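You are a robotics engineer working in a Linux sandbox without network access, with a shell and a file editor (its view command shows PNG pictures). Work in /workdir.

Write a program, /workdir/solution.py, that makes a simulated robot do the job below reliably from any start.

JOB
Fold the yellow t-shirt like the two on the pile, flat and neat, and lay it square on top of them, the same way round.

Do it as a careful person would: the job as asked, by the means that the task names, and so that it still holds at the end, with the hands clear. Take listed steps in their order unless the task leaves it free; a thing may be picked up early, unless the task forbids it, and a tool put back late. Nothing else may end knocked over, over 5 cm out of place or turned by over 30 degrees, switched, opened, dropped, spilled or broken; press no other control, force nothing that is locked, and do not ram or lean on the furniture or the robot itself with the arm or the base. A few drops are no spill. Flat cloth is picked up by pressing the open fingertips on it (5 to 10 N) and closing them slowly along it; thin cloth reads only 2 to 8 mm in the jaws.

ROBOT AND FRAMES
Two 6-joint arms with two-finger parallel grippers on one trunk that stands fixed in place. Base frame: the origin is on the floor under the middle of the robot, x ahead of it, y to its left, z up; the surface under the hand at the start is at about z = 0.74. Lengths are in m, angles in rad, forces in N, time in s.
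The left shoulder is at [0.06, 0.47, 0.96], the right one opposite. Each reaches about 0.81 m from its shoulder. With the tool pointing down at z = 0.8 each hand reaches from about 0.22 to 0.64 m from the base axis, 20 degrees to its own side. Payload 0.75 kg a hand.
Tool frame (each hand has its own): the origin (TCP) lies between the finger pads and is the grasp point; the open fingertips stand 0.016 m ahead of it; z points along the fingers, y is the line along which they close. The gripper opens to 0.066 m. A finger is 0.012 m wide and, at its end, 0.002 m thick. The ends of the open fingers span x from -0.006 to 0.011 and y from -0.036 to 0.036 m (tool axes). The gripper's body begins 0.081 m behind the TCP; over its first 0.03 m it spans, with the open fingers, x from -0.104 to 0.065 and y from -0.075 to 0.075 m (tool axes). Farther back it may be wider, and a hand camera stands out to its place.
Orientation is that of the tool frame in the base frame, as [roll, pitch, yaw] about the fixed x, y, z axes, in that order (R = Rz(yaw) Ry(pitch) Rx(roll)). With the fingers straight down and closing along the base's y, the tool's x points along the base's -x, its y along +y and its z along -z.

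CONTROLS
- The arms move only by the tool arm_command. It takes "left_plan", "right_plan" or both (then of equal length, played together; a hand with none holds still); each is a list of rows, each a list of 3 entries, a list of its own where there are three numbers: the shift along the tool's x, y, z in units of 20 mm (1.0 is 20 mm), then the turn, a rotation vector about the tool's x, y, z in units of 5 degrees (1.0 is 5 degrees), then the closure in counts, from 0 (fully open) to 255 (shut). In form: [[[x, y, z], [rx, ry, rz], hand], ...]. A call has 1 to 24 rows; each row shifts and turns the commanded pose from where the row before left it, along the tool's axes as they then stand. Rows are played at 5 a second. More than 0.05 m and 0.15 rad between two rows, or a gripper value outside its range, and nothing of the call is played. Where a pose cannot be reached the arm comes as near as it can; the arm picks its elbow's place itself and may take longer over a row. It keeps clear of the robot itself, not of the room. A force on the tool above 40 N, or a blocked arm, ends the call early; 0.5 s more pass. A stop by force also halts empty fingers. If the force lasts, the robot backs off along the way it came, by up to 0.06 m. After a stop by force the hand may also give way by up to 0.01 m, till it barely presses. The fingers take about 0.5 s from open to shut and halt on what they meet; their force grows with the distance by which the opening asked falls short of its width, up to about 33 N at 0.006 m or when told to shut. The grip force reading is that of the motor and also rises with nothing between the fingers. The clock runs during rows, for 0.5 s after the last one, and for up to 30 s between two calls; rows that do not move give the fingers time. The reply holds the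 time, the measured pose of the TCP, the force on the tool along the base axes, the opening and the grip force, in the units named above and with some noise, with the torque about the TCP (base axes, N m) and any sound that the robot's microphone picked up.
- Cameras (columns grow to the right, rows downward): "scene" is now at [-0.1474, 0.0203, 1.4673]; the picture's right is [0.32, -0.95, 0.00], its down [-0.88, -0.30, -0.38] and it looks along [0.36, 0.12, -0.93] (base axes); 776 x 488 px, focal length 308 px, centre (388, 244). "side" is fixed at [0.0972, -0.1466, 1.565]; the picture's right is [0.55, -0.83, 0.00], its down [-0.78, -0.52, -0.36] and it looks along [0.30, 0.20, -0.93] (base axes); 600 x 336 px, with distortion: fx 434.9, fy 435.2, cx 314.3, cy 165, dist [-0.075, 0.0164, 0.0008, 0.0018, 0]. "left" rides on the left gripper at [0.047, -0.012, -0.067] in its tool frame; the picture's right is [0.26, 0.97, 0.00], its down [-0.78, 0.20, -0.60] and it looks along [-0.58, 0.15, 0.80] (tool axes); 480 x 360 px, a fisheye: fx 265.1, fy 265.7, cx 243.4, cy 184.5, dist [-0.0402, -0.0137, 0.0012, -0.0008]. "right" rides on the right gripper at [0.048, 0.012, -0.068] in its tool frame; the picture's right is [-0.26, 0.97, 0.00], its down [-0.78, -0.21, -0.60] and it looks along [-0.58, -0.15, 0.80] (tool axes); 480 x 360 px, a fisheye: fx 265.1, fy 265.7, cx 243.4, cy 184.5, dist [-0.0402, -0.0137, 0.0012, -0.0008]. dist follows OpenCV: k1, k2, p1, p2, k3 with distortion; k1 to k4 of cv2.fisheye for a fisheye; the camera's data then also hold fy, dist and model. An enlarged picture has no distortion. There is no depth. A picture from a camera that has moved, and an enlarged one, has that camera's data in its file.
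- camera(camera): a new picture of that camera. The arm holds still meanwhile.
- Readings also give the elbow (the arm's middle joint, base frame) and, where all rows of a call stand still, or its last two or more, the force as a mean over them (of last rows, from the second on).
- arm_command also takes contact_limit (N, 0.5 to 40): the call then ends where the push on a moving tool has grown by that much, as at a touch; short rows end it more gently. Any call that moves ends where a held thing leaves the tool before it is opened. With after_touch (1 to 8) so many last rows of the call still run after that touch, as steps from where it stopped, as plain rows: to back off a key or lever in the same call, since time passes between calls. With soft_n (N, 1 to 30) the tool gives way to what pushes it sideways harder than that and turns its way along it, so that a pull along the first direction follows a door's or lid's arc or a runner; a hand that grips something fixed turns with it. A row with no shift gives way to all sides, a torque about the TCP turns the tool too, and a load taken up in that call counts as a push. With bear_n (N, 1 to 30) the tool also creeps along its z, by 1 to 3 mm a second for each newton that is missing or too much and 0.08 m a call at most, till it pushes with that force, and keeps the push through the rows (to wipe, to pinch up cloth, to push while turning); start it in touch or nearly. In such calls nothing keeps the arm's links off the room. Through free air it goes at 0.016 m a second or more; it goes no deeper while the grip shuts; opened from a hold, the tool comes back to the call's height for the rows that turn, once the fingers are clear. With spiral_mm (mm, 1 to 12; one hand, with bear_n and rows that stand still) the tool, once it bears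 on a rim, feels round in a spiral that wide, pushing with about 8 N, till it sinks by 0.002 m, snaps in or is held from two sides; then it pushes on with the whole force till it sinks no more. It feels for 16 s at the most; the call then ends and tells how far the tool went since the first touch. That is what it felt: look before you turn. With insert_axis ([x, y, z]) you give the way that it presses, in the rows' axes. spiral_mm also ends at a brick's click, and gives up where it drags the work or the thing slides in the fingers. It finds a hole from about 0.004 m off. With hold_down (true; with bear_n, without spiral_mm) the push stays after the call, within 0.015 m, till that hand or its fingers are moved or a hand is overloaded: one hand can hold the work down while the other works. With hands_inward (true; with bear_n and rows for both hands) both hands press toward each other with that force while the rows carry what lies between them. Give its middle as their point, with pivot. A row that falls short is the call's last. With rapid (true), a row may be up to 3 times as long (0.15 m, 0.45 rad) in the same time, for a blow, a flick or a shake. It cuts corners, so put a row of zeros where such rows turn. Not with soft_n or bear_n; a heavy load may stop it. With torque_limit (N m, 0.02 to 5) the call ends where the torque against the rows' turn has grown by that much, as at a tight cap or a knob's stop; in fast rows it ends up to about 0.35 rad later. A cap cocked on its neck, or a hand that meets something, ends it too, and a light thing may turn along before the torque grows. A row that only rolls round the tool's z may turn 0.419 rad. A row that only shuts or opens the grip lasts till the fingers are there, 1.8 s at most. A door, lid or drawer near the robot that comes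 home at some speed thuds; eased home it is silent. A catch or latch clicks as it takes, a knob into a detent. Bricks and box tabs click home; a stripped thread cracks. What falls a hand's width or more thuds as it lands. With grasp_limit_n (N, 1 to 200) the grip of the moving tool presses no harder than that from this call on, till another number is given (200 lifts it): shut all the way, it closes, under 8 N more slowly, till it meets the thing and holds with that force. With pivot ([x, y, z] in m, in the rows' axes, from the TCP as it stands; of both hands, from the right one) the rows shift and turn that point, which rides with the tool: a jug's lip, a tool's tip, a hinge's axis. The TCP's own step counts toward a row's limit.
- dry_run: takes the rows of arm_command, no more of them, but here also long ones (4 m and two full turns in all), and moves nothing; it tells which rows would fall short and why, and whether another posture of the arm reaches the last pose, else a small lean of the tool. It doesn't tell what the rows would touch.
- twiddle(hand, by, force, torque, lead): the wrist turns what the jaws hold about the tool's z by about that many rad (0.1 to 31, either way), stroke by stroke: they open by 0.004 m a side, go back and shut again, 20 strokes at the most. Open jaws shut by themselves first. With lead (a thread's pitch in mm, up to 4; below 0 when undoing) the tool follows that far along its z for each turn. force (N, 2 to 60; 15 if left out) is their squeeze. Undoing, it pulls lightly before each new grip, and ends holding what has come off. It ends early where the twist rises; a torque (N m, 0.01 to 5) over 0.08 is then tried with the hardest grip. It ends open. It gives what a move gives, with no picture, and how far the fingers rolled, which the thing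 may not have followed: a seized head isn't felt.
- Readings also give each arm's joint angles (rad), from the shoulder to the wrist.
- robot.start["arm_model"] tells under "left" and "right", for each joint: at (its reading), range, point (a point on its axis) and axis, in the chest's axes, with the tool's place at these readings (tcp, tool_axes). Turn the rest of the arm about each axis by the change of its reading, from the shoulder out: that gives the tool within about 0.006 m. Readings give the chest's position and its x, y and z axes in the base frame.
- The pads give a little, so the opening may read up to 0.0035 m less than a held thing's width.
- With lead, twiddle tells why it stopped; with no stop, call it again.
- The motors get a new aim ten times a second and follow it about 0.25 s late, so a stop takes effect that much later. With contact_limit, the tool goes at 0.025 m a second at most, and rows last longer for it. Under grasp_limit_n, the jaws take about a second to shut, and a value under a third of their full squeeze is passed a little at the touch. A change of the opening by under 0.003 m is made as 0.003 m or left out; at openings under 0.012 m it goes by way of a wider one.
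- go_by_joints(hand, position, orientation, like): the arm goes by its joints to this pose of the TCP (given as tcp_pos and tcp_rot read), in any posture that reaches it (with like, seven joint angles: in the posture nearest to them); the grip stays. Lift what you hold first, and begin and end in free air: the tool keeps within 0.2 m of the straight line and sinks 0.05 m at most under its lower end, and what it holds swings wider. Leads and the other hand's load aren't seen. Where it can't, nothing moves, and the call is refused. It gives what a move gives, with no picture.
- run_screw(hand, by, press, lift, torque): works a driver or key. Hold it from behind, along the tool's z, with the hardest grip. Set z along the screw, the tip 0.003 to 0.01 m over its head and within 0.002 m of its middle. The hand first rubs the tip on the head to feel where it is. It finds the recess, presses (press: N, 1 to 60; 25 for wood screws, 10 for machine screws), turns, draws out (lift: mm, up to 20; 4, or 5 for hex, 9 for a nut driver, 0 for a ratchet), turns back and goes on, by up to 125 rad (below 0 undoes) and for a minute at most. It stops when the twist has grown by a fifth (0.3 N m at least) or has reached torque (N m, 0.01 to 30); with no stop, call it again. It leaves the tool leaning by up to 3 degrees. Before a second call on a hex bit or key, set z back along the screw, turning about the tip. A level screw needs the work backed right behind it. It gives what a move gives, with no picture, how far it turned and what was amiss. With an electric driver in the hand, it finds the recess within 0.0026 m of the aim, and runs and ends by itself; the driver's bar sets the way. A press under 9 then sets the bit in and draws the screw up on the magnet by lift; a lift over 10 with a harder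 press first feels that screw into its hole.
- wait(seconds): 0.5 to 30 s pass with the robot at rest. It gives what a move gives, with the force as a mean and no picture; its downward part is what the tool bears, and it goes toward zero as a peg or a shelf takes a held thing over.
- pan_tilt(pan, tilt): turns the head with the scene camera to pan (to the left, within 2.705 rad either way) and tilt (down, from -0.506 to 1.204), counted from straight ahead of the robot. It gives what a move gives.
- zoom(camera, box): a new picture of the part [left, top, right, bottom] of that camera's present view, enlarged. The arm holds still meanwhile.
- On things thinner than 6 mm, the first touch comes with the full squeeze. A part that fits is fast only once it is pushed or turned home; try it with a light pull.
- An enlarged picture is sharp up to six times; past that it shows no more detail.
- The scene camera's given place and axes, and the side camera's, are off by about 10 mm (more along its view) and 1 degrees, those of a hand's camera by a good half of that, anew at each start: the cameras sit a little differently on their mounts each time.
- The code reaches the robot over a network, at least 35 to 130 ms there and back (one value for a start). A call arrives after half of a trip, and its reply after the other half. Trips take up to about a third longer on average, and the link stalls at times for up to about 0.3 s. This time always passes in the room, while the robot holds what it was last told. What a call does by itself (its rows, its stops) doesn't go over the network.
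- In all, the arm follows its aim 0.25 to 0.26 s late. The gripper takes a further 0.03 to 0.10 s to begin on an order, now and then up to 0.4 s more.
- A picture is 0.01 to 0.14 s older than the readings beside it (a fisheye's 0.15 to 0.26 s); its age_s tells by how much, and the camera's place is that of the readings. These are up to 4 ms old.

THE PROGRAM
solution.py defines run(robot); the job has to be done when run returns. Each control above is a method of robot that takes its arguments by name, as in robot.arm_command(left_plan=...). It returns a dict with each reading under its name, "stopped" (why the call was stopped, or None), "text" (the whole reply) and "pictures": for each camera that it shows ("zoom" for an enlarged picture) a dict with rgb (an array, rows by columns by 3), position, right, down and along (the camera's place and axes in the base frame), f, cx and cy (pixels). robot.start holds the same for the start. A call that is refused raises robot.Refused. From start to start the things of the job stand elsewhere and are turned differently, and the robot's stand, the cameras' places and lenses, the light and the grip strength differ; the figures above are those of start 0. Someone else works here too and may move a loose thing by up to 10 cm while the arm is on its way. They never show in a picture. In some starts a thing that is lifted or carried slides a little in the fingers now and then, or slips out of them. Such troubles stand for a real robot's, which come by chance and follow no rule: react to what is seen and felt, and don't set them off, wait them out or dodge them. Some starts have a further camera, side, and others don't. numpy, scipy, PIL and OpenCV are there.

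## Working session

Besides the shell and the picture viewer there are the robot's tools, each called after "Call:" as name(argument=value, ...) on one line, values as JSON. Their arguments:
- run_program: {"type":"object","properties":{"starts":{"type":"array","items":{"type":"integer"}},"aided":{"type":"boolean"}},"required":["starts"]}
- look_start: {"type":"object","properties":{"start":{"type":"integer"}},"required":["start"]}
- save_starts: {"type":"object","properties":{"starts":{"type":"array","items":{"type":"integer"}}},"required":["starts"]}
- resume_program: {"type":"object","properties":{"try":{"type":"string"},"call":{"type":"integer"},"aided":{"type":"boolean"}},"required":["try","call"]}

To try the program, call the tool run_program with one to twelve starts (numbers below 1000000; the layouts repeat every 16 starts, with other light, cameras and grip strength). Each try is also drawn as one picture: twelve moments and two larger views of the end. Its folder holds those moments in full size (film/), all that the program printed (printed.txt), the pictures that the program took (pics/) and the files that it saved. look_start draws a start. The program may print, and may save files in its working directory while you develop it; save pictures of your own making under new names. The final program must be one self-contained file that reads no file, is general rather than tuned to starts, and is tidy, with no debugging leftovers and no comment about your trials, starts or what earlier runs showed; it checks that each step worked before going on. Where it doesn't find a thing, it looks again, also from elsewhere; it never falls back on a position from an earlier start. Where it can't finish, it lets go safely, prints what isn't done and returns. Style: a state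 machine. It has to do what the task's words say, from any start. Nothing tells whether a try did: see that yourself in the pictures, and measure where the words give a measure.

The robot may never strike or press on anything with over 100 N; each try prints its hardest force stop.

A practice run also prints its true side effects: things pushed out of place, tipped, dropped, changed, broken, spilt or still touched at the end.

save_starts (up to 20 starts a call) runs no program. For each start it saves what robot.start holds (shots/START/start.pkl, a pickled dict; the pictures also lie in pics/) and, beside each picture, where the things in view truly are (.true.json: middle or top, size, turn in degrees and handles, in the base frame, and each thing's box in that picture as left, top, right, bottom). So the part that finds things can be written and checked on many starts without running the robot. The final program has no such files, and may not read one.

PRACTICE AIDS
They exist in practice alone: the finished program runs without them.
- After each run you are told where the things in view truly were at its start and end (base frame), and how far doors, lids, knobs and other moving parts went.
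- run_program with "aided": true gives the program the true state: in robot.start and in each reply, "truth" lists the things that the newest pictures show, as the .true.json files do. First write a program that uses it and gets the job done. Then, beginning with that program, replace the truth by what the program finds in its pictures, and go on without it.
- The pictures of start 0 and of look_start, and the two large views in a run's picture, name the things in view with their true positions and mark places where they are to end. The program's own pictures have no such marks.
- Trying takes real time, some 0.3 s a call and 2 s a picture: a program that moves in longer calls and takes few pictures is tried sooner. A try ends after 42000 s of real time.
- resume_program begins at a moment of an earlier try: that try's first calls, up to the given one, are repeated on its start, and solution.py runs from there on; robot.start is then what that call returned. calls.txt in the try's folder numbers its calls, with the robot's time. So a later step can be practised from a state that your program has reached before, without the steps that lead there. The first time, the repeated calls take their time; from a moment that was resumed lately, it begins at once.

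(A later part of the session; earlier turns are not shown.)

```bash
cd /workdir/dev/src; cat a_base.py b_camera.py
```

```text
"""Spread a crumpled t-shirt, fold it like the shirts on the pile and lay it on top of them.

The shirt is hung from two far ends till it falls open, and laid face up. Both hands then take it
along one of its two long creases and lay it down in a zigzag, which tucks both sides and sleeves
under. This strip is lifted by its middle, so that it hangs folded in half, and laid on the pile.
A pile that not both hands can reach is slid nearer first, and back at the end. Each step starts
from a new picture, and each result is measured before the next step begins.
"""
import itertools
from collections import namedtuple

import cv2
import numpy as np
from scipy import ndimage
from scipy.optimize import least_squares
from scipy.spatial import cKDTree
from scipy.spatial.transform import Rotation
from scipy.stats import siegelslopes

HANDS = ("left", "right")
UP = np.array([0.0, 0.0, 1.0])
TABLE_Z = 0.74
PILE_HEIGHT, PACKET_HEIGHT = 0.04, 0.032     # of the two shirts on the pile, and of a freshly folded one

# The robot.
SHOULDER = {"left": np.array([0.06, 0.47, 0.96]), "right": np.array([0.06, -0.47, 0.96])}
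UPPER_ARM, FOREARM = 0.3058, 0.300
LOWEST_UPPER_ARM = np.radians(9.7)
FINGERTIP = np.array([0.002, 0.0, 0.016])       # from the TCP, tool axes
WRIST = np.array([-0.002, 0.0, -0.2157])        # from the fingertip, tool axes
FULL_OPENING = 0.066
ANY_CLOTH, FOUR_LAYERS = 0.0006, 0.004          # the least openings at which the shut fingers hold so much
DECK_X, DECK_Z = 0.175, 0.84                    # front edge and top of the robot's own deck
STEEPEST_PITCH = 0.8
FARTHEST_ROLLS = (2.0, 2.85)                    # of the forearm and of the hand
FASTEST_BEND = 0.22                             # of an elbow in one row; faster, the shoulder lags and the hand dips
# Outer points of a hand, from the fingertip in tool axes.
HAND_HULL = np.array([[x, y * side, z] for side in (-1, 1) for x, y, z in (
    (0.018, 0.030, -0.040), (-0.018, 0.030, -0.040), (0.030, 0.045, -0.070), (-0.030, 0.045, -0.070),
    (0.035, 0.075, -0.097), (-0.035, 0.075, -0.097), (0.063, 0.020, -0.076), (0.040, 0.075, -0.130),
    (-0.080, 0.025, -0.100), (-0.125, 0.025, -0.105), (-0.125, 0.025, -0.150), (-0.045, 0.040, -0.216),
    (0.045, 0.040, -0.216))])


class StepFailed(Exception):
    """A step did not work; the state machine lets go and looks again."""


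class NotFound(StepFailed):
    """Something is not in view; the state machine looks again from another pose of the head."""


class OutOfReach(StepFailed):
    """The hands cannot both take the shirt; the state machine draws it nearer with one of them."""


# ---------------------------------------------------------------- geometry

def unit(v):
    v = np.asarray(v, float)
    return v / np.linalg.norm(v)


def heading(angle):
    return np.array([np.cos(angle), np.sin(angle)])


def angle_of(v):
    return np.arctan2(v[1], v[0])


def left_of(v):
    return np.array([-v[1], v[0]])


def wrap(angle, period=2 * np.pi):
    return (angle + period / 2) % period - period / 2


def at(xy, height):
    """The point that lies so high over a place on the table."""
    return np.array([xy[0], xy[1], TABLE_Z + height])


def depth_in(polygon, points):
    """How far points lie inside a convex polygon (below zero: outside)."""
    edges = np.roll(polygon, -1, axis=0) - polygon
    normals = np.stack([-edges[:, 1], edges[:, 0]], 1) / np.linalg.norm(edges, axis=1)[:, None]
    if (polygon.mean(0) - polygon[0]) @ normals[0] < 0:
        normals = -normals
    return (np.asarray(points)[..., :2] @ normals.T - (polygon * normals).sum(1)).min(-1)


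class Frame:
    """Axes on the table: v runs from a garment's collar toward its hem, u across it."""

    def __init__(self, origin, along):
        self.origin = np.asarray(origin, float)
        self.v = unit(along)
        self.u = left_of(self.v)

    def world(self, uv):
        return self.origin + np.asarray(uv, float) @ np.array([self.u, self.v])

    def local(self, xy):
        return (np.asarray(xy)[..., :2] - self.origin) @ np.array([self.u, self.v]).T


# ---------------------------------------------------------------- reach

def tool_rotation(yaw, pitch=0.0):
    """Fingers down, closing across the heading yaw, and pitched to point along that heading."""
    return Rotation.from_euler("ZY", [yaw, np.pi - pitch])


def azimuth(hand, point):
    return angle_of(np.asarray(point)[:2] - SHOULDER[hand][:2])


def wrist_range(height):
    """How far from the shoulder's axis the wrist gets at a height over the shoulder."""
    straight = np.sqrt(np.maximum((UPPER_ARM + FOREARM - 0.005) ** 2 - height ** 2, 0))
    drop = np.maximum(UPPER_ARM * np.sin(LOWEST_UPPER_ARM) - height, 0)
    bent = UPPER_ARM * np.cos(LOWEST_UPPER_ARM) + np.sqrt(np.maximum(FOREARM ** 2 - drop ** 2, 0))
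    return np.minimum(straight, bent)


def reach_margin(hand, tip, rot):
    wrist = tip + rot.apply(WRIST) - SHOULDER[hand]
    return wrist_range(wrist[..., 2]) - np.hypot(wrist[..., 0], wrist[..., 1])


def elbow_bend(hand, tip, rot):
    way = np.linalg.norm(tip + rot.apply(WRIST) - SHOULDER[hand])
    return 2 * np.arccos(min(way / (UPPER_ARM + FOREARM), 1.0))


def longest_tilt(height):
    """The tool's tilt that reaches farthest with the hand still clear of the table."""
    return np.interp(height, [0.0, 0.02, 0.06, 0.25], [STEEPEST_PITCH, 0.9, 1.1, 1.5])


def best_margin(hand, xy, height):
    """The reach to spare at places over the table when the tool tilts as far as it may."""
    tilt = longest_tilt(height)
    wrist_height = TABLE_Z + height - WRIST[2] * np.cos(tilt) - SHOULDER[hand][2]
    limit = wrist_range(wrist_height) - WRIST[2] * np.sin(tilt)
    return limit - np.linalg.norm(np.asarray(xy) - SHOULDER[hand][:2], axis=-1)


def within_reach(hand, tip):
    """A point that lies a little beyond a hand's reach, drawn in toward its shoulder."""
    missing = np.clip(0.003 - best_margin(hand, tip[:2], tip[2] - TABLE_Z), 0.0, 0.03)
    return tip - np.r_[missing * heading(azimuth(hand, tip)), 0.0]


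def leaned(hand, tip, rot):
    """The orientation nearest to rot in which the hand reaches tip."""
    if reach_margin(hand, tip, rot) >= 0:
        return rot
    tilt = longest_tilt(tip[2] - TABLE_Z)
    goal = np.r_[heading(azimuth(hand, tip)) * np.sin(tilt), -np.cos(tilt)]
    fingers = rot.apply(UP)
    turn = unit(np.cross(fingers, goal) + 1e-9) * np.arccos(np.clip(fingers @ goal, -1, 1))
    options = Rotation.from_rotvec(np.linspace(0, 1, 41)[:, None] * turn) * rot
    reached = np.flatnonzero(reach_margin(hand, tip, options) >= 0)
    if not len(reached):
        raise StepFailed(f"the {hand} hand cannot reach {np.round(tip, 3)}")
    return options[int(reached[0])]


def swung(hand, tip, rot):
    """The least turn of rot about the vertical with which the hand reaches tip, or comes nearest to it."""
    turn = wrap(azimuth(hand, tip) - angle_of(rot.apply(UP)))
    options = Rotation.from_rotvec(np.linspace(0, turn, 41)[:, None] * UP) * rot
    return options[int(np.minimum(reach_margin(hand, tip, options), 0.002).argmax())]


def forearm_points(hand, tip, rot):
    """Points on the forearm's axis, from the wrist to the elbow, which stands upward."""
    wrist = tip + rot.apply(WRIST)
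    way = wrist - SHOULDER[hand]
    along = (UPPER_ARM ** 2 - FOREARM ** 2 + way @ way) / (2 * np.linalg.norm(way))
    rise = np.sqrt(max(UPPER_ARM ** 2 - along ** 2, 0))
    elbow = SHOULDER[hand] + along * unit(way) + rise * unit(UP - way * way[2] / (way @ way))
    return np.linspace(wrist, elbow, 16)


def untwisted(hand, tip, rot):
    """rot, turned toward straight down as far as the two rolling joints of the wrist need to keep off their ends."""
    fingers = rot.apply(UP)
    turn = unit(np.cross(fingers, -UP) + 1e-9) * np.arccos(np.clip(-fingers[2], -1, 1))
    for share in np.linspace(0, 1, 31):
        option = Rotation.from_rotvec(share * turn) * rot
        wrist, *_, elbow = forearm_points(hand, tip, option)
        along, beside = unit(wrist - elbow), np.r_[left_of(heading(azimuth(hand, wrist))), 0.0]
        bend = np.array([np.cross(beside, along), beside, along]) @ option.as_matrix()
        if abs(angle_of(bend[:, 2])) < FARTHEST_ROLLS[0] and abs(angle_of(-bend[2])) < FARTHEST_ROLLS[1]:
            return option
    return rot


def hand_points(tip, rot):
    return tip + rot.apply(HAND_HULL)


def depth_in_deck(points):
    return np.minimum(DECK_X + 0.018 - points[..., 0], DECK_Z + 0.015 - points[..., 2]).max(-1)


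def feasible(hand, tip, rot):
    """The orientation nearest to rot in which the hand reaches tip and leans clear of the robot's deck."""
    for lean in np.arange(0, 1.1, 0.03):
        option = leaned(hand, tip, untwisted(hand, tip, Rotation.from_rotvec([0, lean, 0]) * rot))
        if depth_in_deck(hand_points(tip, option)) < 0:
            return option
    raise StepFailed(f"the {hand} hand would touch the robot's deck")


def hands_gap(first, second):
    """The free distance between two hands, each given as (tip, rot), along the line between them."""
    a, b = hand_points(*first), hand_points(*second)
    line = unit((b.mean(0) - a.mean(0)) * [1, 1, 0])
    return (b @ line).min() - (a @ line).max()


def forearms_gap(poses):
    """How near a forearm's axis comes to the other hand; poses maps both hands to (tip, rot)."""
    return min(cKDTree(forearm_points(one, *poses[one])).query(hand_points(*poses[other]))[0].min()
               for one, other in (HANDS, HANDS[::-1]))


# ---------------------------------------------------------------- arms

Waypoint = namedtuple("Waypoint", "tip rot opening", defaults=(None, None, None))


class Arms:
    """Moves both hands through fingertip waypoints and keeps track of what they were told."""

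    def __init__(self, robot):
        self.robot = robot
        self.reading = robot.start
        self.offset = {hand: np.zeros(3) for hand in HANDS}
        self.aim = {hand: self.measured(hand) for hand in HANDS}

    def shift_readings(self, offsets):
        """Takes into account that the fingertips truly lie beside where they are read."""
        for hand, offset in offsets.items():
            self.offset[hand] = self.offset[hand] + np.r_[offset, 0.0]
            self.aim[hand] = self.aim[hand]._replace(tip=self.aim[hand].tip + np.r_[offset, 0.0])

    def measured(self, hand):
        rot = Rotation.from_euler("xyz", self.reading[f"{hand}_tcp_rot"])
        tip = np.array(self.reading[f"{hand}_tcp_pos"]) + rot.apply(FINGERTIP) + self.offset[hand]
        return Waypoint(tip, rot, self.reading[f"{hand}_opening"])

    def lag(self, hand):
        return self.measured(hand).tip - self.aim[hand].tip

    def height(self, hand):
        return self.measured(hand).tip[2] - TABLE_Z

    def holds(self, hand, least=ANY_CLOTH):
        return self.aim[hand].opening < 0.001 and self.measured(hand).opening > least

    def span(self):
        return np.linalg.norm(self.measured("left").tip - self.measured("right").tip)

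    def restate_aim(self, hand):
        """Tells a hand its aim outright: rows only add to the robot's own aim, which a stop may have shifted."""
        tip, rot, _ = self.aim[hand]
        self.reading = self.robot.go_by_joints(
            hand=hand, position=(tip - self.offset[hand] - rot.apply(FINGERTIP)).tolist(),
            orientation=rot.as_euler("xyz").tolist(), like=self.robot.start[f"{hand}_joint angles"])
        log("   restated", hand, self.lag(hand), self.reading["stopped"])  #D

    def move(self, routes, speed=0.24):
        """Routes maps hands to equally many waypoints; what a waypoint leaves out is kept."""
        last = {hand: self.aim[hand] for hand in routes}
        steps = []
        for targets in zip(*routes.values()):
            goal = {hand: Waypoint(*(old if new is None else new for old, new in zip(last[hand], target)))
                    for hand, target in zip(routes, targets)}
            steps += self._between(last, goal, speed * 0.2)
            last = goal
        last = {hand: self.aim[hand] for hand in routes}
        rows = []
        for step in steps:
            goal = {}
            for hand, (tip, rot, opening) in step.items():
                tip = within_reach(hand, tip - self.offset[hand])
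                goal[hand] = Waypoint(tip + self.offset[hand], feasible(hand, tip, rot), opening)
            bending = max(abs(elbow_bend(hand, *goal[hand][:2]) - elbow_bend(hand, *last[hand][:2])) for hand in goal)
            rows += self._between(last, goal, 0.0485, bending / FASTEST_BEND)
            last = goal
        for first in range(0, len(rows), 24):
            self._play(rows[first:first + 24])

    @staticmethod
    def _between(start, goal, longest, fewest=1):
        turns = {hand: (start[hand].rot.inv() * goal[hand].rot).as_rotvec() for hand in goal}
        count = max(fewest, 1)
        for hand, turn in turns.items():
            way = np.linalg.norm(goal[hand].tip - start[hand].tip)
            angle = np.linalg.norm(turn)
            count = max(count, (way + 0.016 * angle) / 0.0495, way / longest - 1e-6, angle / 0.147)
        count = int(np.ceil(count))
        return [{hand: Waypoint(start[hand].tip + (goal[hand].tip - start[hand].tip) * share,
                                start[hand].rot * Rotation.from_rotvec(turn * share), goal[hand].opening)
                 for hand, turn in turns.items()} for share in np.arange(1, count + 1) / count]

    def _play(self, rows):
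        plans = {}
        for hand in rows[0]:
            plan, old = [], self.aim[hand]
            for new in (row[hand] for row in rows):
                shift = new.tip - new.rot.apply(FINGERTIP) - old.tip + old.rot.apply(FINGERTIP)
                closure = np.clip(255 * (1 - new.opening / FULL_OPENING), 0, 255)
                plan.append([(old.rot.inv().apply(shift) / 0.02).tolist(),
                             ((old.rot.inv() * new.rot).as_rotvec() / np.radians(5)).tolist(), int(closure)])
                old = new
            plans[f"{hand}_plan"] = plan
        self.reading = self.robot.arm_command(**plans)
        self.aim.update(rows[-1])
        log_move(self, rows)  #D
        missing = max(np.linalg.norm(self.lag(hand)) for hand in rows[0])
        if self.reading["stopped"] or "short by" in self.reading["text"] or missing > 0.05:
            log("   TEXT", [l for l in self.reading["text"].splitlines() if not l.startswith(("left", "right_", "right j", "chest", "head")) or "reach" in l])  #D
            for hand in rows[0]:
                reached = self.measured(hand)
                self.aim[hand] = reached if reached.opening > 0.009 else reached._replace(opening=self.aim[hand].opening)
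            if self.reading["stopped"] or missing > 0.025:
                raise StepFailed(self.reading["stopped"] or "a hand fell short of its way")
# ---------------------------------------------------------------- camera

class View:
    """A picture with its camera, whose place and axes carry the correction found for them."""

    def __init__(self, picture, correction=np.zeros(6)):
        self.picture = picture
        self.rgb = picture["rgb"]
        self.position = np.asarray(picture["position"]) + correction[:3]
        axes = np.array([picture["right"], picture["down"], picture["along"]], float)
        self.axes = Rotation.from_rotvec(correction[3:]).apply(axes)
        self.focal = picture["f"]
        self.centre = np.array([picture["cx"], picture["cy"]])

    def pixel(self, points):
        seen = (np.asarray(points) - self.position) @ self.axes.T
        return self.centre + self.focal * seen[..., :2] / seen[..., 2:]

    def pixels_per_metre(self, point):
        return self.focal / ((point - self.position) @ self.axes[2])

    def ray(self, pixels):
        return self.axes[2] + (np.asarray(pixels) - self.centre) / self.focal @ self.axes[:2]

    def place(self, pixels, height):
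        """Where pixels lie on the level that is so high over the table."""
        ray = self.ray(pixels)
        return self.position[:2] + ray[..., :2] * (TABLE_Z + height - self.position[2]) / ray[..., 2:]

    def sample(self, points):
        """The colours at a grid of points; black where the picture does not reach."""
        pixels = self.pixel(points).astype(np.float32)
        return cv2.remap(self.rgb, pixels[..., 0], pixels[..., 1], cv2.INTER_LINEAR)


class Plan:
    """A picture redrawn as seen from straight above, on one level over the table."""

    def __init__(self, view, centre, half, cell, height=0.005):
        self.view, self.centre, self.cell = view, np.asarray(centre, float), cell
        self.count = int(half / cell)
        steps = (self.count - np.arange(2 * self.count)) * cell
        self.xy = np.stack(np.meshgrid(centre[0] + steps, centre[1] + steps, indexing="ij"), -1)
        self.rgb = view.sample(np.dstack([self.xy, np.full(self.xy.shape[:2], TABLE_Z + height)]))

    def world(self, pixels):
        return self.centre + (self.count - np.asarray(pixels)[..., ::-1]) * self.cell

    def pixel(self, xy):
        return (self.count - (np.asarray(xy)[..., :2] - self.centre) / self.cell)[..., ::-1]

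    def read(self, image, xy):
        column, row = np.moveaxis(self.pixel(xy), -1, 0)
        return ndimage.map_coordinates(image, [row, column], order=1, mode="nearest")

    def fill(self, polygon):
        mask = np.zeros(self.xy.shape[:2], np.uint8)
        return cv2.fillPoly(mask, [np.round(self.pixel(polygon)).astype(np.int32)], 1) > 0


def find_fingertip(view, hand):
    """The pixel of the shut fingers' point, a dark wedge near where the hand is read; or None."""
    cell, reach, radius = 0.0005, 160, 50
    expected = view.pixel(hand.tip)
    ahead = unit(expected - view.pixel(hand.tip - 0.03 * hand.rot.apply(UP)))
    axes = np.array([ahead, left_of(ahead)]) * cell * view.pixels_per_metre(hand.tip)
    grid = np.stack(np.meshgrid(*[np.arange(-reach, reach + 1)] * 2), -1)
    pixels = (expected + grid @ axes).astype(np.float32)
    patch = cv2.remap(view.rgb, pixels[..., 0], pixels[..., 1], cv2.INTER_LINEAR, borderMode=cv2.BORDER_REPLICATE)
    bright = patch.max(2)
    dark = (bright < 0.55 * np.median(bright[:, reach:])).astype(np.uint8)
    outline = largest_contour(cv2.morphologyEx(dark, cv2.MORPH_OPEN, np.ones((3, 3), np.uint8)))
    if not len(outline):
        return None
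    dark = cv2.fillPoly(np.zeros(dark.shape, np.float32), [outline], 1.0)
    x, y = np.meshgrid(*[np.arange(-radius, radius + 1)] * 2)
    distance, bearing = np.hypot(x, y), np.degrees(np.abs(np.arctan2(y, x)))
    inside, around = (distance <= radius) & (bearing > 160), (distance <= radius) & (bearing < 135)
    weights = (inside / inside.sum() - 3 * around / around.sum()) / (0.5 + distance / radius)
    fit = cv2.filter2D(dark, -1, (weights / weights[inside].sum()).astype(np.float32))[radius:-radius, radius:-radius]
    if fit.max() < 0.75:
        return None
    best = max(grid[radius:-radius, radius:-radius][fit >= 0.75], key=lambda place: place[0])
    point = grid[(np.linalg.norm(grid - best, axis=-1) < radius) & (dark > 0)]
    return expected + (point[point[:, 0] >= point[:, 0].max() - 3].mean(0) - [1, 0]) @ axes


def solve_camera(sightings):
    """The camera's correction and each hand's own offset, from four or more sightings that agree; or None.

    A sighting is (hand, tip, picture, pixel).
    """
    def misfit(x, used):
        errors = []
        for hand, tip, picture, pixel in used:
            view = View(picture, x[:6])
            offset = x[6:8] if hand == "left" else x[8:]
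            errors += list((view.pixel(tip + np.r_[offset, 0]) - pixel) / view.pixels_per_metre(tip) / 0.002)
        return np.r_[errors, x[:3] / 0.012, x[3:6] / 0.02, x[6:] / 0.004]

    for count in range(len(sightings), 3, -1):
        fit = min((least_squares(misfit, np.zeros(10), x_scale=0.01, args=(used,))
                   for used in itertools.combinations(sightings, count)), key=lambda fit: fit.cost)
        log("   camera", count, fit.x, f"cost {fit.cost:.1f} worst {np.abs(fit.fun[:-10]).max() * 2:.1f} mm")  #D
        if np.abs(fit.fun[:-10]).max() < 2.5 and fit.cost < 20:
            return fit.x[:6], {"left": fit.x[6:8], "right": fit.x[8:]}
    return None
```

```bash
cd /workdir/dev/src; cat c_scene.py d_shirt.py
```

```text
# ---------------------------------------------------------------- what lies on the table

def colour_logs(rgb, blur=0.8):
    return np.log(cv2.GaussianBlur(rgb.astype(np.float32), (0, 0), blur) + 8).transpose(2, 0, 1)


def disc(radius):
    return cv2.getStructuringElement(cv2.MORPH_ELLIPSE, (2 * int(radius) + 1,) * 2)


def largest_contour(mask):
    contours = cv2.findContours(mask.astype(np.uint8), cv2.RETR_EXTERNAL, cv2.CHAIN_APPROX_NONE)[0]
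    return max(contours, key=cv2.contourArea)[:, 0] if contours else np.zeros((0, 2), np.int32)


def area_of(outline):
    return cv2.contourArea(outline.astype(np.float32)) if len(outline) > 2 else 0.0


def find_table(plan, inside):
    """The corners of the table around a point: each side is the longest straight edge at which light wood ends."""
    _, green, blue = colour_logs(plan.rgb, 1.2)
    fall = np.dstack(np.gradient(3 * green - 2 * blue))
    edge = (np.linalg.norm(fall, axis=-1) > 0.06) & (green > np.percentile(green, 75) - 0.8)
    edge &= ndimage.binary_erosion(plan.rgb.any(-1) & (blue_mask(plan) == 0), disc(4))
    points, facing = plan.xy[edge] - inside, angle_of(fall[edge].T)
    turns, marks = np.radians(np.arange(360)), np.arange(0.05, 1.2, plan.cell)
    votes = [np.histogram(points[np.abs(wrap(facing - turn)) < 0.3] @ heading(turn), marks)[0] for turn in turns]
    votes = ndimage.convolve1d(votes, [1, 2, 2, 1], axis=1)
    first = votes.max(1).reshape(4, 90).sum(0).argmax()
    normals, distances = [], []
    for near in (first + 90 * np.arange(4)[:, None] + np.arange(-3, 4)) % 360:
        best = near[votes[near].max(1).argmax()]
        normals.append(heading(turns[best]))
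        distances.append(marks[votes[best].argmax() + 1 if votes[best].max() * plan.cell > 1.0 else -1])
    return inside + [np.linalg.solve([normals[i - 1], normals[i]], [distances[i - 1], distances[i]]) for i in range(4)]


def yellow_mask(plan):
    """What is yellower than the table around it, which itself turns yellowish in strong light."""
    red, green, blue = colour_logs(plan.rgb)
    yellow = 2 * green - red - blue
    small = cv2.resize(yellow, None, fx=plan.cell / 0.008, fy=plan.cell / 0.008, interpolation=cv2.INTER_AREA)
    bare = (small < 0.33) & (small > -0.02)
    for _ in range(3):
        weight = cv2.GaussianBlur(bare.astype(np.float32), (0, 0), 5)
        level = cv2.GaussianBlur(small * bare, (0, 0), 5) / (weight + 1e-3)
        bare &= small < level + 0.1
    excess = yellow - cv2.resize(level, yellow.shape[::-1])
    margin = np.where(plan.rgb[..., 1] > 248, 0.17, 0.27)
    return cv2.morphologyEx((excess > margin).astype(np.uint8), cv2.MORPH_OPEN, disc(1))


def blue_mask(plan):
    red, _, blue = colour_logs(plan.rgb)
    return cv2.morphologyEx((blue - red > 0.12).astype(np.uint8), cv2.MORPH_OPEN, disc(1))


def resampled(outline, step=0.003):
    """A closed outline with evenly spaced points, running counter-clockwise."""
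    if cv2.contourArea(outline.astype(np.float32), oriented=True) < 0:
        outline = outline[::-1]
    closed = ndimage.gaussian_filter1d(outline, 1.0, axis=0, mode="wrap")
    closed = np.vstack([closed, closed[:1]])
    run = np.r_[0, np.cumsum(np.linalg.norm(np.diff(closed, axis=0), axis=1))]
    marks = np.arange(0, run[-1], step)
    return np.stack([np.interp(marks, run, column) for column in closed.T], 1)


def outward_normals(outline, span=3):
    tangent = np.roll(outline, -span, axis=0) - np.roll(outline, span, axis=0)
    return np.stack([tangent[:, 1], -tangent[:, 0]], 1) / (np.linalg.norm(tangent, axis=1)[:, None] + 1e-9)


def true_outline(plan, outline, thickness):
    """A thick thing's outline without what its rounded edge hides behind it in a slanted view."""
    normals = outward_normals(outline, 5)
    slant = ((outline - plan.view.position[:2]) * normals).sum(1) / (plan.view.position[2] - TABLE_Z)
    return outline - normals * (thickness / 2 * (np.hypot(1, slant) - 1))[:, None]


def extent_of(outline, frame):
    """The lowest and the highest (u, v) of an outline, without its small bumps."""
    return np.percentile(frame.local(outline), [6, 94], axis=0)


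class Box:
    """The rectangle that a folded garment fills; its frame lies in the middle."""

    def __init__(self, outline, along):
        turns = angle_of(along) + np.radians(np.arange(-45, 45, 0.5))
        normals = outward_normals(outline, 6)
        bearings = np.arctan2(normals[:, 1], normals[:, 0])
        votes = np.exp(-(wrap(bearings - turns[:, None], np.pi / 2) / 0.15) ** 2).sum(1)
        frame = Frame(outline.mean(0), heading(turns[votes.argmax()]))
        low, high = extent_of(outline, frame)
        self.frame = Frame(frame.world((low + high) / 2), frame.v)
        self.size = high - low
        self.outline = outline

    def corners(self, margin=0.0):
        return self.frame.world(np.array([[-1, -1], [1, -1], [1, 1], [-1, 1]]) * (self.size / 2 + margin))


def find_pile(view, centre, half, cell):
    """The top shirt of the pile; its collar is at the end with cut corners and a seam on top."""
    plan = Plan(view, centre, half, cell, 0.75 * PILE_HEIGHT)
    outline = plan.world(largest_contour(blue_mask(plan)))
    if not 0.022 < area_of(outline) < 0.055:
        return None
    outline = true_outline(plan, resampled(outline), PILE_HEIGHT / 2)
    box = Box(outline, [1, 0])
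    green = colour_logs(plan.rgb, 0.0015 / cell)[1]
    seams = np.abs(cv2.Laplacian(green, -1))
    inner = plan.fill(box.corners(-0.02))
    gaps = cKDTree(outline).query(box.corners())[0]
    gaps = gaps + np.roll(gaps, -1)
    ends = (box.corners() + np.roll(box.corners(), -1, axis=0)) / 2
    lines = np.array([seams[inner & (np.linalg.norm(plan.xy - end, axis=-1) < 0.055)].mean() for end in ends])
    log("   pile ends", 1000 * gaps, lines / lines.mean())  #D
    return Box(outline, box.frame.origin - ends[(gaps * lines).argmax()])
# ---------------------------------------------------------------- the shirt

# Its pattern, in a Frame whose origin lies between the collar's tips.
HALF_WIDTH, LENGTH, ARMPIT = 0.145, 0.385, 0.16
COLLAR_TIP = 0.047
SHOULDER_END = np.array([0.115, 0.04])
SLEEVE_END = np.array([0.2, 0.13])
UPPER_HALF = np.array([[0.0, 0.004], [COLLAR_TIP, -0.002], [0.06, 0.011], [0.14, 0.048], [0.22, 0.097], [0.182, 0.166]])
SLEEVE_AXIS = 0.5
CREASE, HALF_LENGTH = 0.078, 0.195              # where the long creases start at the shoulders, and the cross fold
HEM_GRIP = 0.127
PRINT_OFFSET = -0.004                           # the u of the print's middle
SIDES = (1, -1)

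Match = namedtuple("Match", "frame score")


def pattern_of(halves):
    """Points along the outline with their outward normals, from each side's lines of corners.

    The lines are given as for the side with positive u, and run from the collar toward the hem.
    """
    points, normals = [], []
    for side, lines in halves.items():
        for line in lines:
            for start, end in zip(line, line[1:]):
                way = np.subtract(end, start)
                count = max(round(np.linalg.norm(way) / 0.008), 1)
                points += [(start + way * (i + 0.5) / count) * [side, 1] for i in range(count)]
                normals += [-left_of(unit(way)) * [side, 1]] * count
    return np.array(points), np.array(normals)


HEM_PATTERN = pattern_of({side: [[(HALF_WIDTH, LENGTH - 0.12), (HALF_WIDTH, LENGTH), (0.0, LENGTH)]] for side in SIDES})
UPPER_PATTERN = pattern_of({side: [UPPER_HALF] for side in SIDES})


def find_print(plan, outline):
    """The blue of the print on the shirt's chest: blue patches that lie within the yellow outline's hull."""
    hull = plan.fill(cv2.convexHull(outline.astype(np.float32))[:, 0])
    inner = cv2.erode(hull.astype(np.uint8), disc(0.006 / plan.cell))
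    labels, count = ndimage.label(blue_mask(plan))
    shares = ndimage.mean(inner, labels, np.arange(1, count + 1)) if count else []
    return np.isin(labels, np.flatnonzero(np.asarray(shares) > 0.5) + 1).astype(np.uint8)


def from_line(values):
    """How far evenly spaced values lie from the straight line that most of them follow."""
    slope, offset = siegelslopes(values)
    return values - offset - slope * np.arange(len(values))


class Shirt:
    """The yellow shirt as one picture shows it."""

    def __init__(self, plan):
        self.plan = plan
        yellow = yellow_mask(plan)
        outline = plan.world(largest_contour(yellow))
        if area_of(outline) < 0.005:
            raise NotFound("the yellow shirt is not in view")
        motif = find_print(plan, outline)
        self.shows_print = motif.sum() * plan.cell ** 2 > 1e-4
        self.print_centre = plan.xy[motif > 0].mean(0) if self.shows_print else np.zeros(2)
        near = cv2.dilate(motif, disc(0.02 / plan.cell))
        outline = plan.world(largest_contour(
            yellow | near & cv2.morphologyEx(yellow | motif, cv2.MORPH_CLOSE, disc(0.02 / plan.cell))))
        self.area = area_of(outline)
        self.mask = plan.fill(outline)
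        self.outline = resampled(outline)
        self.centre = plan.xy[self.mask].mean(0)
        self.distance = plan.cell * (ndimage.distance_transform_edt(~self.mask)
                                     - ndimage.distance_transform_edt(self.mask))

    def _fit(self, pattern, poses, slack):
        """For each pose of a pattern, the share of its points that lie on an edge facing their way."""
        v = np.stack([np.cos(poses[:, 2]), np.sin(poses[:, 2])], -1)[:, None]
        u = v[..., ::-1] * [-1, 1]
        points = poses[:, None, :2] + pattern[0][:, :1] * u + pattern[0][:, 1:] * v
        normals = pattern[1][:, :1] * u + pattern[1][:, 1:] * v
        outer, inner = (self.plan.read(self.distance, points + normals * step) for step in (0.003, -0.003))
        misfit = np.hypot((outer + inner) / 2, 2 * np.minimum(outer - inner - 0.003, 0))
        return np.exp(-(misfit / slack) ** 2).mean(1)

    def match(self, pattern):
        """The frame in which a pattern fits the outline best."""
        middle = pattern[0].mean(0)
        pattern = (pattern[0] - middle, pattern[1])
        normals = outward_normals(self.outline, 8)[::2]
        poses = []
        for point, normal in zip(pattern[0][::3], pattern[1][::3]):
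            angles = np.arctan2(normals[:, 1], normals[:, 0]) - angle_of(normal[::-1])
            v = heading(angles).T
            poses.append(np.column_stack([self.outline[::2] - point[0] * v[:, ::-1] * [-1, 1] - point[1] * v, angles]))
        poses = np.vstack(poses)
        steps = np.stack(np.meshgrid(*[np.arange(-2, 3)] * 3), -1).reshape(-1, 3)
        matches = []
        for pose in poses[np.argsort(-self._fit(pattern, poses, 0.012))[:12]]:
            for size in (0.004, 0.002, 0.0007):
                tried = pose + steps * [size, size, 8 * size]
                shares = self._fit(pattern, tried, 0.008)
                pose = tried[shares.argmax()]
            frame = Frame(pose[:2], heading(pose[2]))
            matches.append(Match(Frame(frame.world(-middle), frame.v), shares.max()))
        return max(matches, key=lambda match: match.score)

    def collar(self, axis):
        """The frame between the collar's two tips, near the top of another frame's axis, and how far they stand out."""
        points = axis.local(self.outline)
        bulge = ((self.outline - (np.roll(self.outline, 6, 0) + np.roll(self.outline, -6, 0)) / 2)
                 * outward_normals(self.outline, 6)).sum(1)
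        near = np.flatnonzero((points[:, 1] < points[np.abs(points[:, 0]) < 0.07, 1].min() + 0.03) & (np.abs(points[:, 0]) < 0.1))
        first, second = (a.ravel() for a in np.meshgrid(near, near))
        apart, middle = points[second] - points[first], (points[first] + points[second]) / 2
        fits = (np.abs(apart[:, 0] - 2 * COLLAR_TIP) < 0.017) & (np.abs(apart[:, 1]) < 0.022) & (np.abs(middle[:, 0]) < 0.04)
        scores = fits * np.sqrt(np.maximum(bulge[first], 0) * np.maximum(bulge[second], 0))
        return Match(Frame(axis.world(middle[scores.argmax()]), axis.v), scores.max())

    def side_edge(self, frame, side, low, high):
        """How far out the outline lies on one side, at stations along the shirt."""
        u, v = frame.local(self.outline).T
        return np.array([np.max(side * u[np.abs(v - station) < 0.005], initial=-1.0)
                         for station in np.arange(low, high + 1e-6, 0.01)])

    def end_edge(self, frame, end, u):
        """Where the outline crosses the line u, at the collar's end (-1) or the hem's (1)."""
        across, v = frame.local(self.outline).T
        return end * np.max(end * v[np.abs(across - u) < 0.003], initial=-1.0)

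    def far_ends(self):
        """The two points of a heap that lie farthest apart, the nearer first, each with the way it sticks out.

        On the side away from the camera the outline is that of raised cloth, which truly lies nearer.
        """
        camera = self.plan.view.position
        slant = (self.outline - camera[:2]) / (camera[2] - TABLE_Z)
        facing = (outward_normals(self.outline, 8) * slant).sum(1) / np.linalg.norm(slant, axis=1)
        points = self.outline - slant * (0.028 * np.maximum(facing, 0) ** 1.5)[:, None]
        gaps = np.linalg.norm(points[:, None] - points, axis=-1)
        ends = sorted(np.unravel_index(gaps.argmax(), gaps.shape), key=lambda i: points[i, 0])
        return [(points[i], self.way_out(self.outline[i])) for i in ends]

    def way_out(self, end):
        """The way in which the cloth sticks out at a point of its outline."""
        cloth = self.plan.xy[self.mask]
        return unit(end - cloth[np.linalg.norm(cloth - end, axis=1) < 0.04].mean(0))

    def sleeve_end(self, frame, side):
        """The middle of what lies farthest out along one sleeve."""
        points = frame.local(self.outline)
        extent = points @ [side * np.cos(SLEEVE_AXIS), np.sin(SLEEVE_AXIS)] - (points[:, 1] > ARMPIT + 0.05)
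        return self.tip_by(extent - 3 * np.maximum(HALF_WIDTH + 0.01 - side * points[:, 0], 0))

    def tip_by(self, extent):
        """The middle of the piece of the outline whose points have the greatest extent."""
        near = np.linalg.norm(self.outline - self.outline[extent.argmax()], axis=1) < 0.07
        return self.outline[near & (extent > extent.max() - 0.008)].mean(0)

    def sleeve_ends(self, hem):
        """The ends of both sleeves, or none.

        They are found by the hem's frame, else by the pattern of the shirt's top or as narrow parts that stick out.
        """
        if hem:
            extents = [side * hem.local(self.outline)[:, 0] for side in SIDES]
            return [self.tip_by(extent) for extent in extents] if np.max(extents, 1).min() > HALF_WIDTH + 0.025 else []
        frame, score = self.match(UPPER_PATTERN)
        log(f"   upper {score:.2f}")  #D
        if score > 0.6 and self.area > 0.05:
            return [self.sleeve_end(frame, side) for side in SIDES]
        extent = self.plan.read(self.plan.cell * ndimage.distance_transform_edt(self.distance > -0.048), self.outline)
        other = extent * (np.linalg.norm(self.outline - self.tip_by(extent), axis=1) > 0.2)
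        return [self.tip_by(extent), self.tip_by(other)] if other.max() > 0.09 and self.area > 0.04 else []

    def has_moved(self, plan):
        """Whether a newer picture, with the hands in it, shows yellow cloth where there was none."""
        lit = plan.rgb[..., 1] > 0.45 * np.median(self.plan.rgb[self.mask, 1])
        seen = plan.xy[(yellow_mask(plan) > 0) & lit]
        return (self.plan.read(self.distance, seen) > 0.008).sum() * plan.cell ** 2 > 0.0006
```

```bash
cd /workdir/dev/src; cat e_plan.py
```

```text
# ---------------------------------------------------------------- planning

# The hands' way as (v, height) when they lay the shirt open: its body goes down away from the robot,
# then they draw back, which turns the collar out from under it.
LAY_OPEN = [(-0.3, 0.31), (-0.23, 0.25), (0.05, 0.125), (0.03, 0.085), (-0.035, 0.02)]
# Their way as (u, height) when they hold a crease: out to the other crease, and back over what is laid.
TUCK = [(0.06, 0.33), (0.055, 0.3), (-0.094, 0.162), (-0.064, 0.122), (0.015, 0.05), (0.043, 0.032), (0.06, 0.02)]
TUCK_TURN = 4                                   # the first waypoint after the other crease has formed
TUCK_EXTRA = np.array([0.007, -0.002])            # how much more cloth lies between the creases at the collar and the hem
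# Their way as (u, height) when they hold a strip's edge and lay its other side open.
UNFOLD = [(-0.2, 0.34), (-0.22, 0.3), (0.04, 0.045)]
# Their way as (v, height) over the pile's middle when they hold the strip by its fold.
STACK = [(-0.115, 0.228), (-0.115, 0.193), (-0.113, 0.168), (-0.088, 0.145), (0.042, 0.05), (0.067, 0.028)]
STACK_TOUCH = 2                                 # the first waypoint at which the shirt touches the pile
RIDGE = 0.072                                   # the v of the ridge that these grips leave
CREASE_SPAN, CREASE_MIDDLE = 0.325, 0.208       # distance and middle (v) of the two grips on a crease
CREASE_SLACK, FOLD_SLACK = 0.5, 0.3

# The fingers come down width apart along across, with their middle lead beyond the point meet on
# which they shut. The hand may turn by slack from that; roll lowers the finger on the across side.
# Where they then hold less than least, they try again one step farther into the cloth.
Grip = namedtuple("Grip", "meet across width lead slack roll step least", defaults=(ANY_CLOTH,))
Posture = namedtuple("Posture", "cost place rot")


def edge_grip(edge, out, depth):
    """One finger stays on the cloth while the other sweeps the edge up against it."""
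    width = depth + 0.018
    return Grip(edge - out * depth, out, width, width / 2, 0.9, 0.1, -0.005 * out)


def end_grip(end, out, depth):
    """The fingers come down on both sides of something that sticks out."""
    return Grip(end - out * depth, left_of(out), 0.03 + depth, 0.006, 0.9, 0.0, -0.007 * out)


def crease_grip(middle, across, inward):
    """Both fingers come down on the cloth and gather a ridge along the shirt."""
    return Grip(middle, across, 0.042, 0.006, CREASE_SLACK, 0.0, 0.003 * inward)


def loose_grip(middle, along, inward):
    """Both fingers come down on the cloth and gather it, whichever way suits the hand."""
    return Grip(middle, along, 0.042, 0.0, 1.3, 0.0, 0.003 * inward)


def fold_grip(middle, along, inward):
    """Both fingers come down on the strip and gather a ridge across it, with the side that is tucked under."""
    return Grip(middle, along, 0.058, 0.006, FOLD_SLACK, 0.0, 0.004 * inward, FOUR_LAYERS)


def postures_for(hand, grip, pile):
    """The postures in which a hand can make a grip, best first."""
    turn, flip, pitch = (a.ravel() for a in np.meshgrid(
        np.linspace(-grip.slack, grip.slack, 9), [-1, 1], np.arange(0.1, STEEPEST_PITCH + 0.01, 0.1)))
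    across = angle_of(grip.across) + turn
    yaw = across + flip * np.pi / 2
    rot = Rotation.from_euler("ZYX", np.column_stack([yaw, np.pi - pitch, -flip * grip.roll]))
    place = grip.meet + grip.lead * heading(across).T
    tip = np.column_stack([place, np.full(len(place), TABLE_Z + grip.width / 2 * np.sin(grip.roll))])
    margin = np.minimum(reach_margin(hand, tip, rot), reach_margin(hand, at(grip.meet, 0.0), rot))
    fingers = [[0, side * grip.width / 2, z] for side in SIDES for z in (0, -0.02)]
    hull = tip[:, None] + np.vstack([HAND_HULL, fingers]) @ rot.as_matrix().transpose(0, 2, 1)
    in_pile = np.minimum(depth_in(pile.corners(0.012), hull), TABLE_Z + PILE_HEIGHT + 0.008 - hull[..., 2])
    away = np.abs(wrap(yaw - azimuth(hand, grip.meet)))
    cost = (turn / grip.slack) ** 2 + 2 * (pitch - 0.3) ** 2 + 0.3 * away + 40 * np.maximum(0.02 - margin, 0)
    cost += 150 * np.maximum(in_pile.max(1), 0)
    clear = (depth_in_deck(hull) < 0) & (hull[:, :len(HAND_HULL), 2].min(1) > TABLE_Z + 0.008)
    usable = np.flatnonzero((margin > 0.002) & clear & (away < 1.6))
    return [Posture(cost[i], place[i], rot[int(i)]) for i in usable[np.argsort(cost[usable])]]


def cost_of(postures):
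    return sum(posture.cost for posture in postures)


def choose_postures(grips, pile):
    """The best postures for a grip by each hand that keep the arms apart; none where there are none."""
    options = [postures_for(hand, grip, pile) for hand, grip in grips.items()]
    for room, choice in itertools.product((0.064, 0.055), sorted(itertools.product(*options), key=cost_of)):
        poses = {hand: (at(posture.place, 0.0), posture.rot) for hand, posture in zip(grips, choice)}
        if len(poses) == 1 or hands_gap(*poses.values()) > 0.012 and forearms_gap(poses) > room:
            return dict(zip(grips, choice))
    return {}


def sides_for(along):
    """For each hand, the side of a frame with this direction that lies toward it."""
    return dict(zip(HANDS, SIDES if along[0] > 0 else SIDES[::-1]))


class Spots:
    """Ways in which a frame could lie on the table, to be rated together."""

    def __init__(self, table, pile, origins, turns):
        self.table, self.pile, self.origin = table, pile, np.atleast_2d(origins)
        self.v = heading(np.atleast_1d(turns)).T
        self.sides = sides_for(self.v.mean(0))
        self.pile_shift = np.zeros(2)
        self.cost = 0.06 * np.abs(wrap(np.atleast_1d(turns), np.pi))

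    @classmethod
    def everywhere(cls, table, pile, direction):
        turns = direction + np.radians(np.arange(-50, 51, 5))
        x, y, turn = (a.ravel() for a in np.meshgrid(np.arange(0.2, 0.75, 0.01), np.arange(-0.3, 0.4, 0.01), turns))
        return cls(table, pile, np.column_stack([x, y]), turn)

    def world(self, u, v):
        return self.origin + u * self.v[:, ::-1] * [-1, 1] + v * self.v

    def want(self, margin, enough, weight=1.0):
        """A margin costs a little under enough, and much under zero."""
        self.cost += weight * (np.maximum(enough - margin, 0) + 10 * np.maximum(-margin, 0))

    def on_table(self, u, v, inside=0.0, weight=1.0):
        self.want(depth_in(self.table, self.world(u, v)) - inside, 0.02, weight)

    def off_pile(self, points):
        corners = self.pile.corners(0.015)
        corners = cv2.convexHull(np.float32(np.vstack([corners, corners + self.pile_shift])))[:, 0]
        self.want(-np.max([depth_in(corners, self.world(u, v)) for u, v in points], 0), 0.02, 2.0)

    def before_deck(self, u, v, room):
        self.want(self.world(u, v)[:, 0] - DECK_X - room, 0.02)

    def in_reach(self, hands, points, weight=1.0):
        """One of the hands is to reach all the points, each given as (u, v, height)."""
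        margins = [[best_margin(hand, self.world(u, v), height) for u, v, height in points] for hand in hands]
        self.want(np.min(margins, 1).max(0) - 0.005, 0.04, weight)

    def pinch_margin(self, hand, u, v, turns, slack):
        """The reach to spare for a pinch in which the fingers point within slack of one of these turns from v."""
        way = self.world(u, v) - SHOULDER[hand][:2]
        margins = []
        for turn, pitch in itertools.product(turns, (0.5, STEEPEST_PITCH)):
            yaw = angle_of(self.v.T) + turn
            yaw += np.clip(wrap(angle_of(way.T) - yaw), -slack, slack)
            wrist = way + WRIST[2] * np.sin(pitch) * heading(yaw).T
            height = TABLE_Z - WRIST[2] * np.cos(pitch) - SHOULDER[hand][2]
            margins.append(wrist_range(height) - np.linalg.norm(wrist, axis=1))
        return np.max(margins, 0) - 0.005

    def best(self):
        index = self.cost.argmin()
        return Frame(self.origin[index], self.v[index])


def laying_margin(frame):
    """The reach that the hands have to spare when they lay the shirt on a pile with this frame."""
    return min(best_margin(hand, frame.world([side * 0.06, v]), PILE_HEIGHT + height) - 0.004
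               for hand, side in sides_for(frame.v).items() for v, height in STACK)


def fetching_shift(table, pile):
    """The shortest slide along the pile's cross axis that brings it well within the reach of both hands."""
    if laying_margin(pile.frame) > 0.004:
        return np.zeros(2)
    for enough, way in itertools.product((0.03, 0.01), sorted(np.arange(-0.3, 0.3, 0.005), key=abs)):
        shift = way * pile.frame.u
        on_table = depth_in(table, pile.corners() + shift).min() > -0.02
        if on_table and laying_margin(Frame(pile.frame.origin + shift, pile.frame.v)) > enough:
            return shift
    raise StepFailed("the pile cannot be brought within the reach of both hands")


def strip_spot(table, pile, side, collar_hand, hem_hand):
    """Where the shirt is to lie with its sides tucked under, its collar away from the robot."""
    spots = Spots.everywhere(table, pile, np.pi)
    spots.pile_shift = fetching_shift(table, pile)
    for edge in SIDES:
        spots.on_table(edge * (CREASE + 0.02), 0.0, 0.005)
        spots.on_table(edge * CREASE, LENGTH, -0.01)
        spots.off_pile([(edge * (CREASE + 0.04), v) for v in np.linspace(0.0, LENGTH, 8)])
        spots.before_deck(edge * CREASE, LENGTH, 0.065)
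    for hand, end in ((collar_hand, -1), (hem_hand, 1)):
        v = CREASE_MIDDLE + end * (CREASE_SPAN / 2 + 0.015)
        spots.in_reach([hand], [(side * u, v, height) for u, height in TUCK])
    for hand, edge in spots.sides.items():
        spots.want(spots.pinch_margin(hand, edge * 0.06, HALF_LENGTH, [-edge * np.pi / 2], FOLD_SLACK), 0.03)
        spots.off_pile([(edge * (CREASE + 0.06), HALF_LENGTH)])
    return spots.best(), spots.cost.min()


def unfolding_spot(table, pile, side, collar_hand, hem_hand):
    """Where a strip is to lie when it is laid down from one edge, so that its other side lies open."""
    spots = Spots.everywhere(table, pile, np.pi)
    for u, v in ((CREASE, 0.0), (CREASE, LENGTH - 0.02), (-HALF_WIDTH, 0.04), (-HALF_WIDTH, LENGTH - 0.02)):
        spots.on_table(side * u, v)
    spots.off_pile([(-side * SLEEVE_END[0], SLEEVE_END[1])]
                   + [(side * u, v) for u in (CREASE + 0.03, -HALF_WIDTH) for v in np.linspace(0.0, LENGTH, 8)])
    spots.before_deck(-side * CREASE, LENGTH, 0.065)
    for hand, end in ((collar_hand, -1), (hem_hand, 1)):
        v = CREASE_MIDDLE + end * CREASE_SPAN / 2
        spots.in_reach([hand], [(side * u, v, height) for u, height in UNFOLD], 0.5)
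        spots.want(spots.pinch_margin(hand, -side * CREASE, v, [np.pi], CREASE_SLACK) - 0.01, 0.05, 0.7)
    return spots.best(), spots.cost.min()


def hem_spot(table, pile):
    """Where the shirt is to lie, its collar away from the robot, when it is laid down from its hem."""
    spots = Spots.everywhere(table, pile, np.pi)
    for hand, side in spots.sides.items():
        spots.on_table(side * SHOULDER_END[0], SHOULDER_END[1], 0.01)
        spots.on_table(side * HALF_WIDTH, LENGTH, 0.015)
        spots.off_pile([(side * SLEEVE_END[0], SLEEVE_END[1])]
                       + [(side * u, v) for u in (0.05, HALF_WIDTH) for v in np.linspace(0.05, LENGTH, 7)])
        spots.before_deck(side * CREASE, 0.0, 0.06)
        spots.before_deck(side * HALF_WIDTH, LENGTH, 0.07)
        spots.in_reach([hand], [(side * HEM_GRIP, 0.0, 0.39), (side * HEM_GRIP, LENGTH - 0.025, 0.015)])
    return spots.best()


def opening_spot(table, pile, span):
    """Where two hands, span apart, are to end when they lay the shirt away from the robot.

    From there they are to reach one of its creases, the hand on the pile's side at the hem.
    """
    spots = Spots.everywhere(table, pile, 0.0)
    pile_side = np.sign(pile.frame.origin[1])
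    spots.cost += np.abs(spots.origin - [0.53, -0.1 * pile_side]) @ [0.3, 0.1]
    for hand, side in spots.sides.items():
        spots.on_table(side * span / 2, 0.0, -0.015)
        spots.on_table(side * HALF_WIDTH, -0.24, 0.0, 0.3)
        spots.off_pile([(side * (span / 2 + 0.04), 0.0)]
                       + [(side * u, v) for u in (0.05, HALF_WIDTH) for v in np.linspace(-0.26, 0.03, 6)])
        spots.before_deck(side * HALF_WIDTH, -0.29, 0.02)
        spots.in_reach([hand], [(side * span / 2, 0.0, 0.02), (side * span / 2, -0.31, 0.3)])
    margins = [[spots.pinch_margin(hand, crease * CREASE, -0.17 if side == pile_side else 0.07, [0.0], CREASE_SLACK)
                for hand, side in spots.sides.items()] for crease in SIDES]
    spots.want(np.min(margins, 1).max(0) - 0.01, 0.05, 0.7)
    return spots.best()
```

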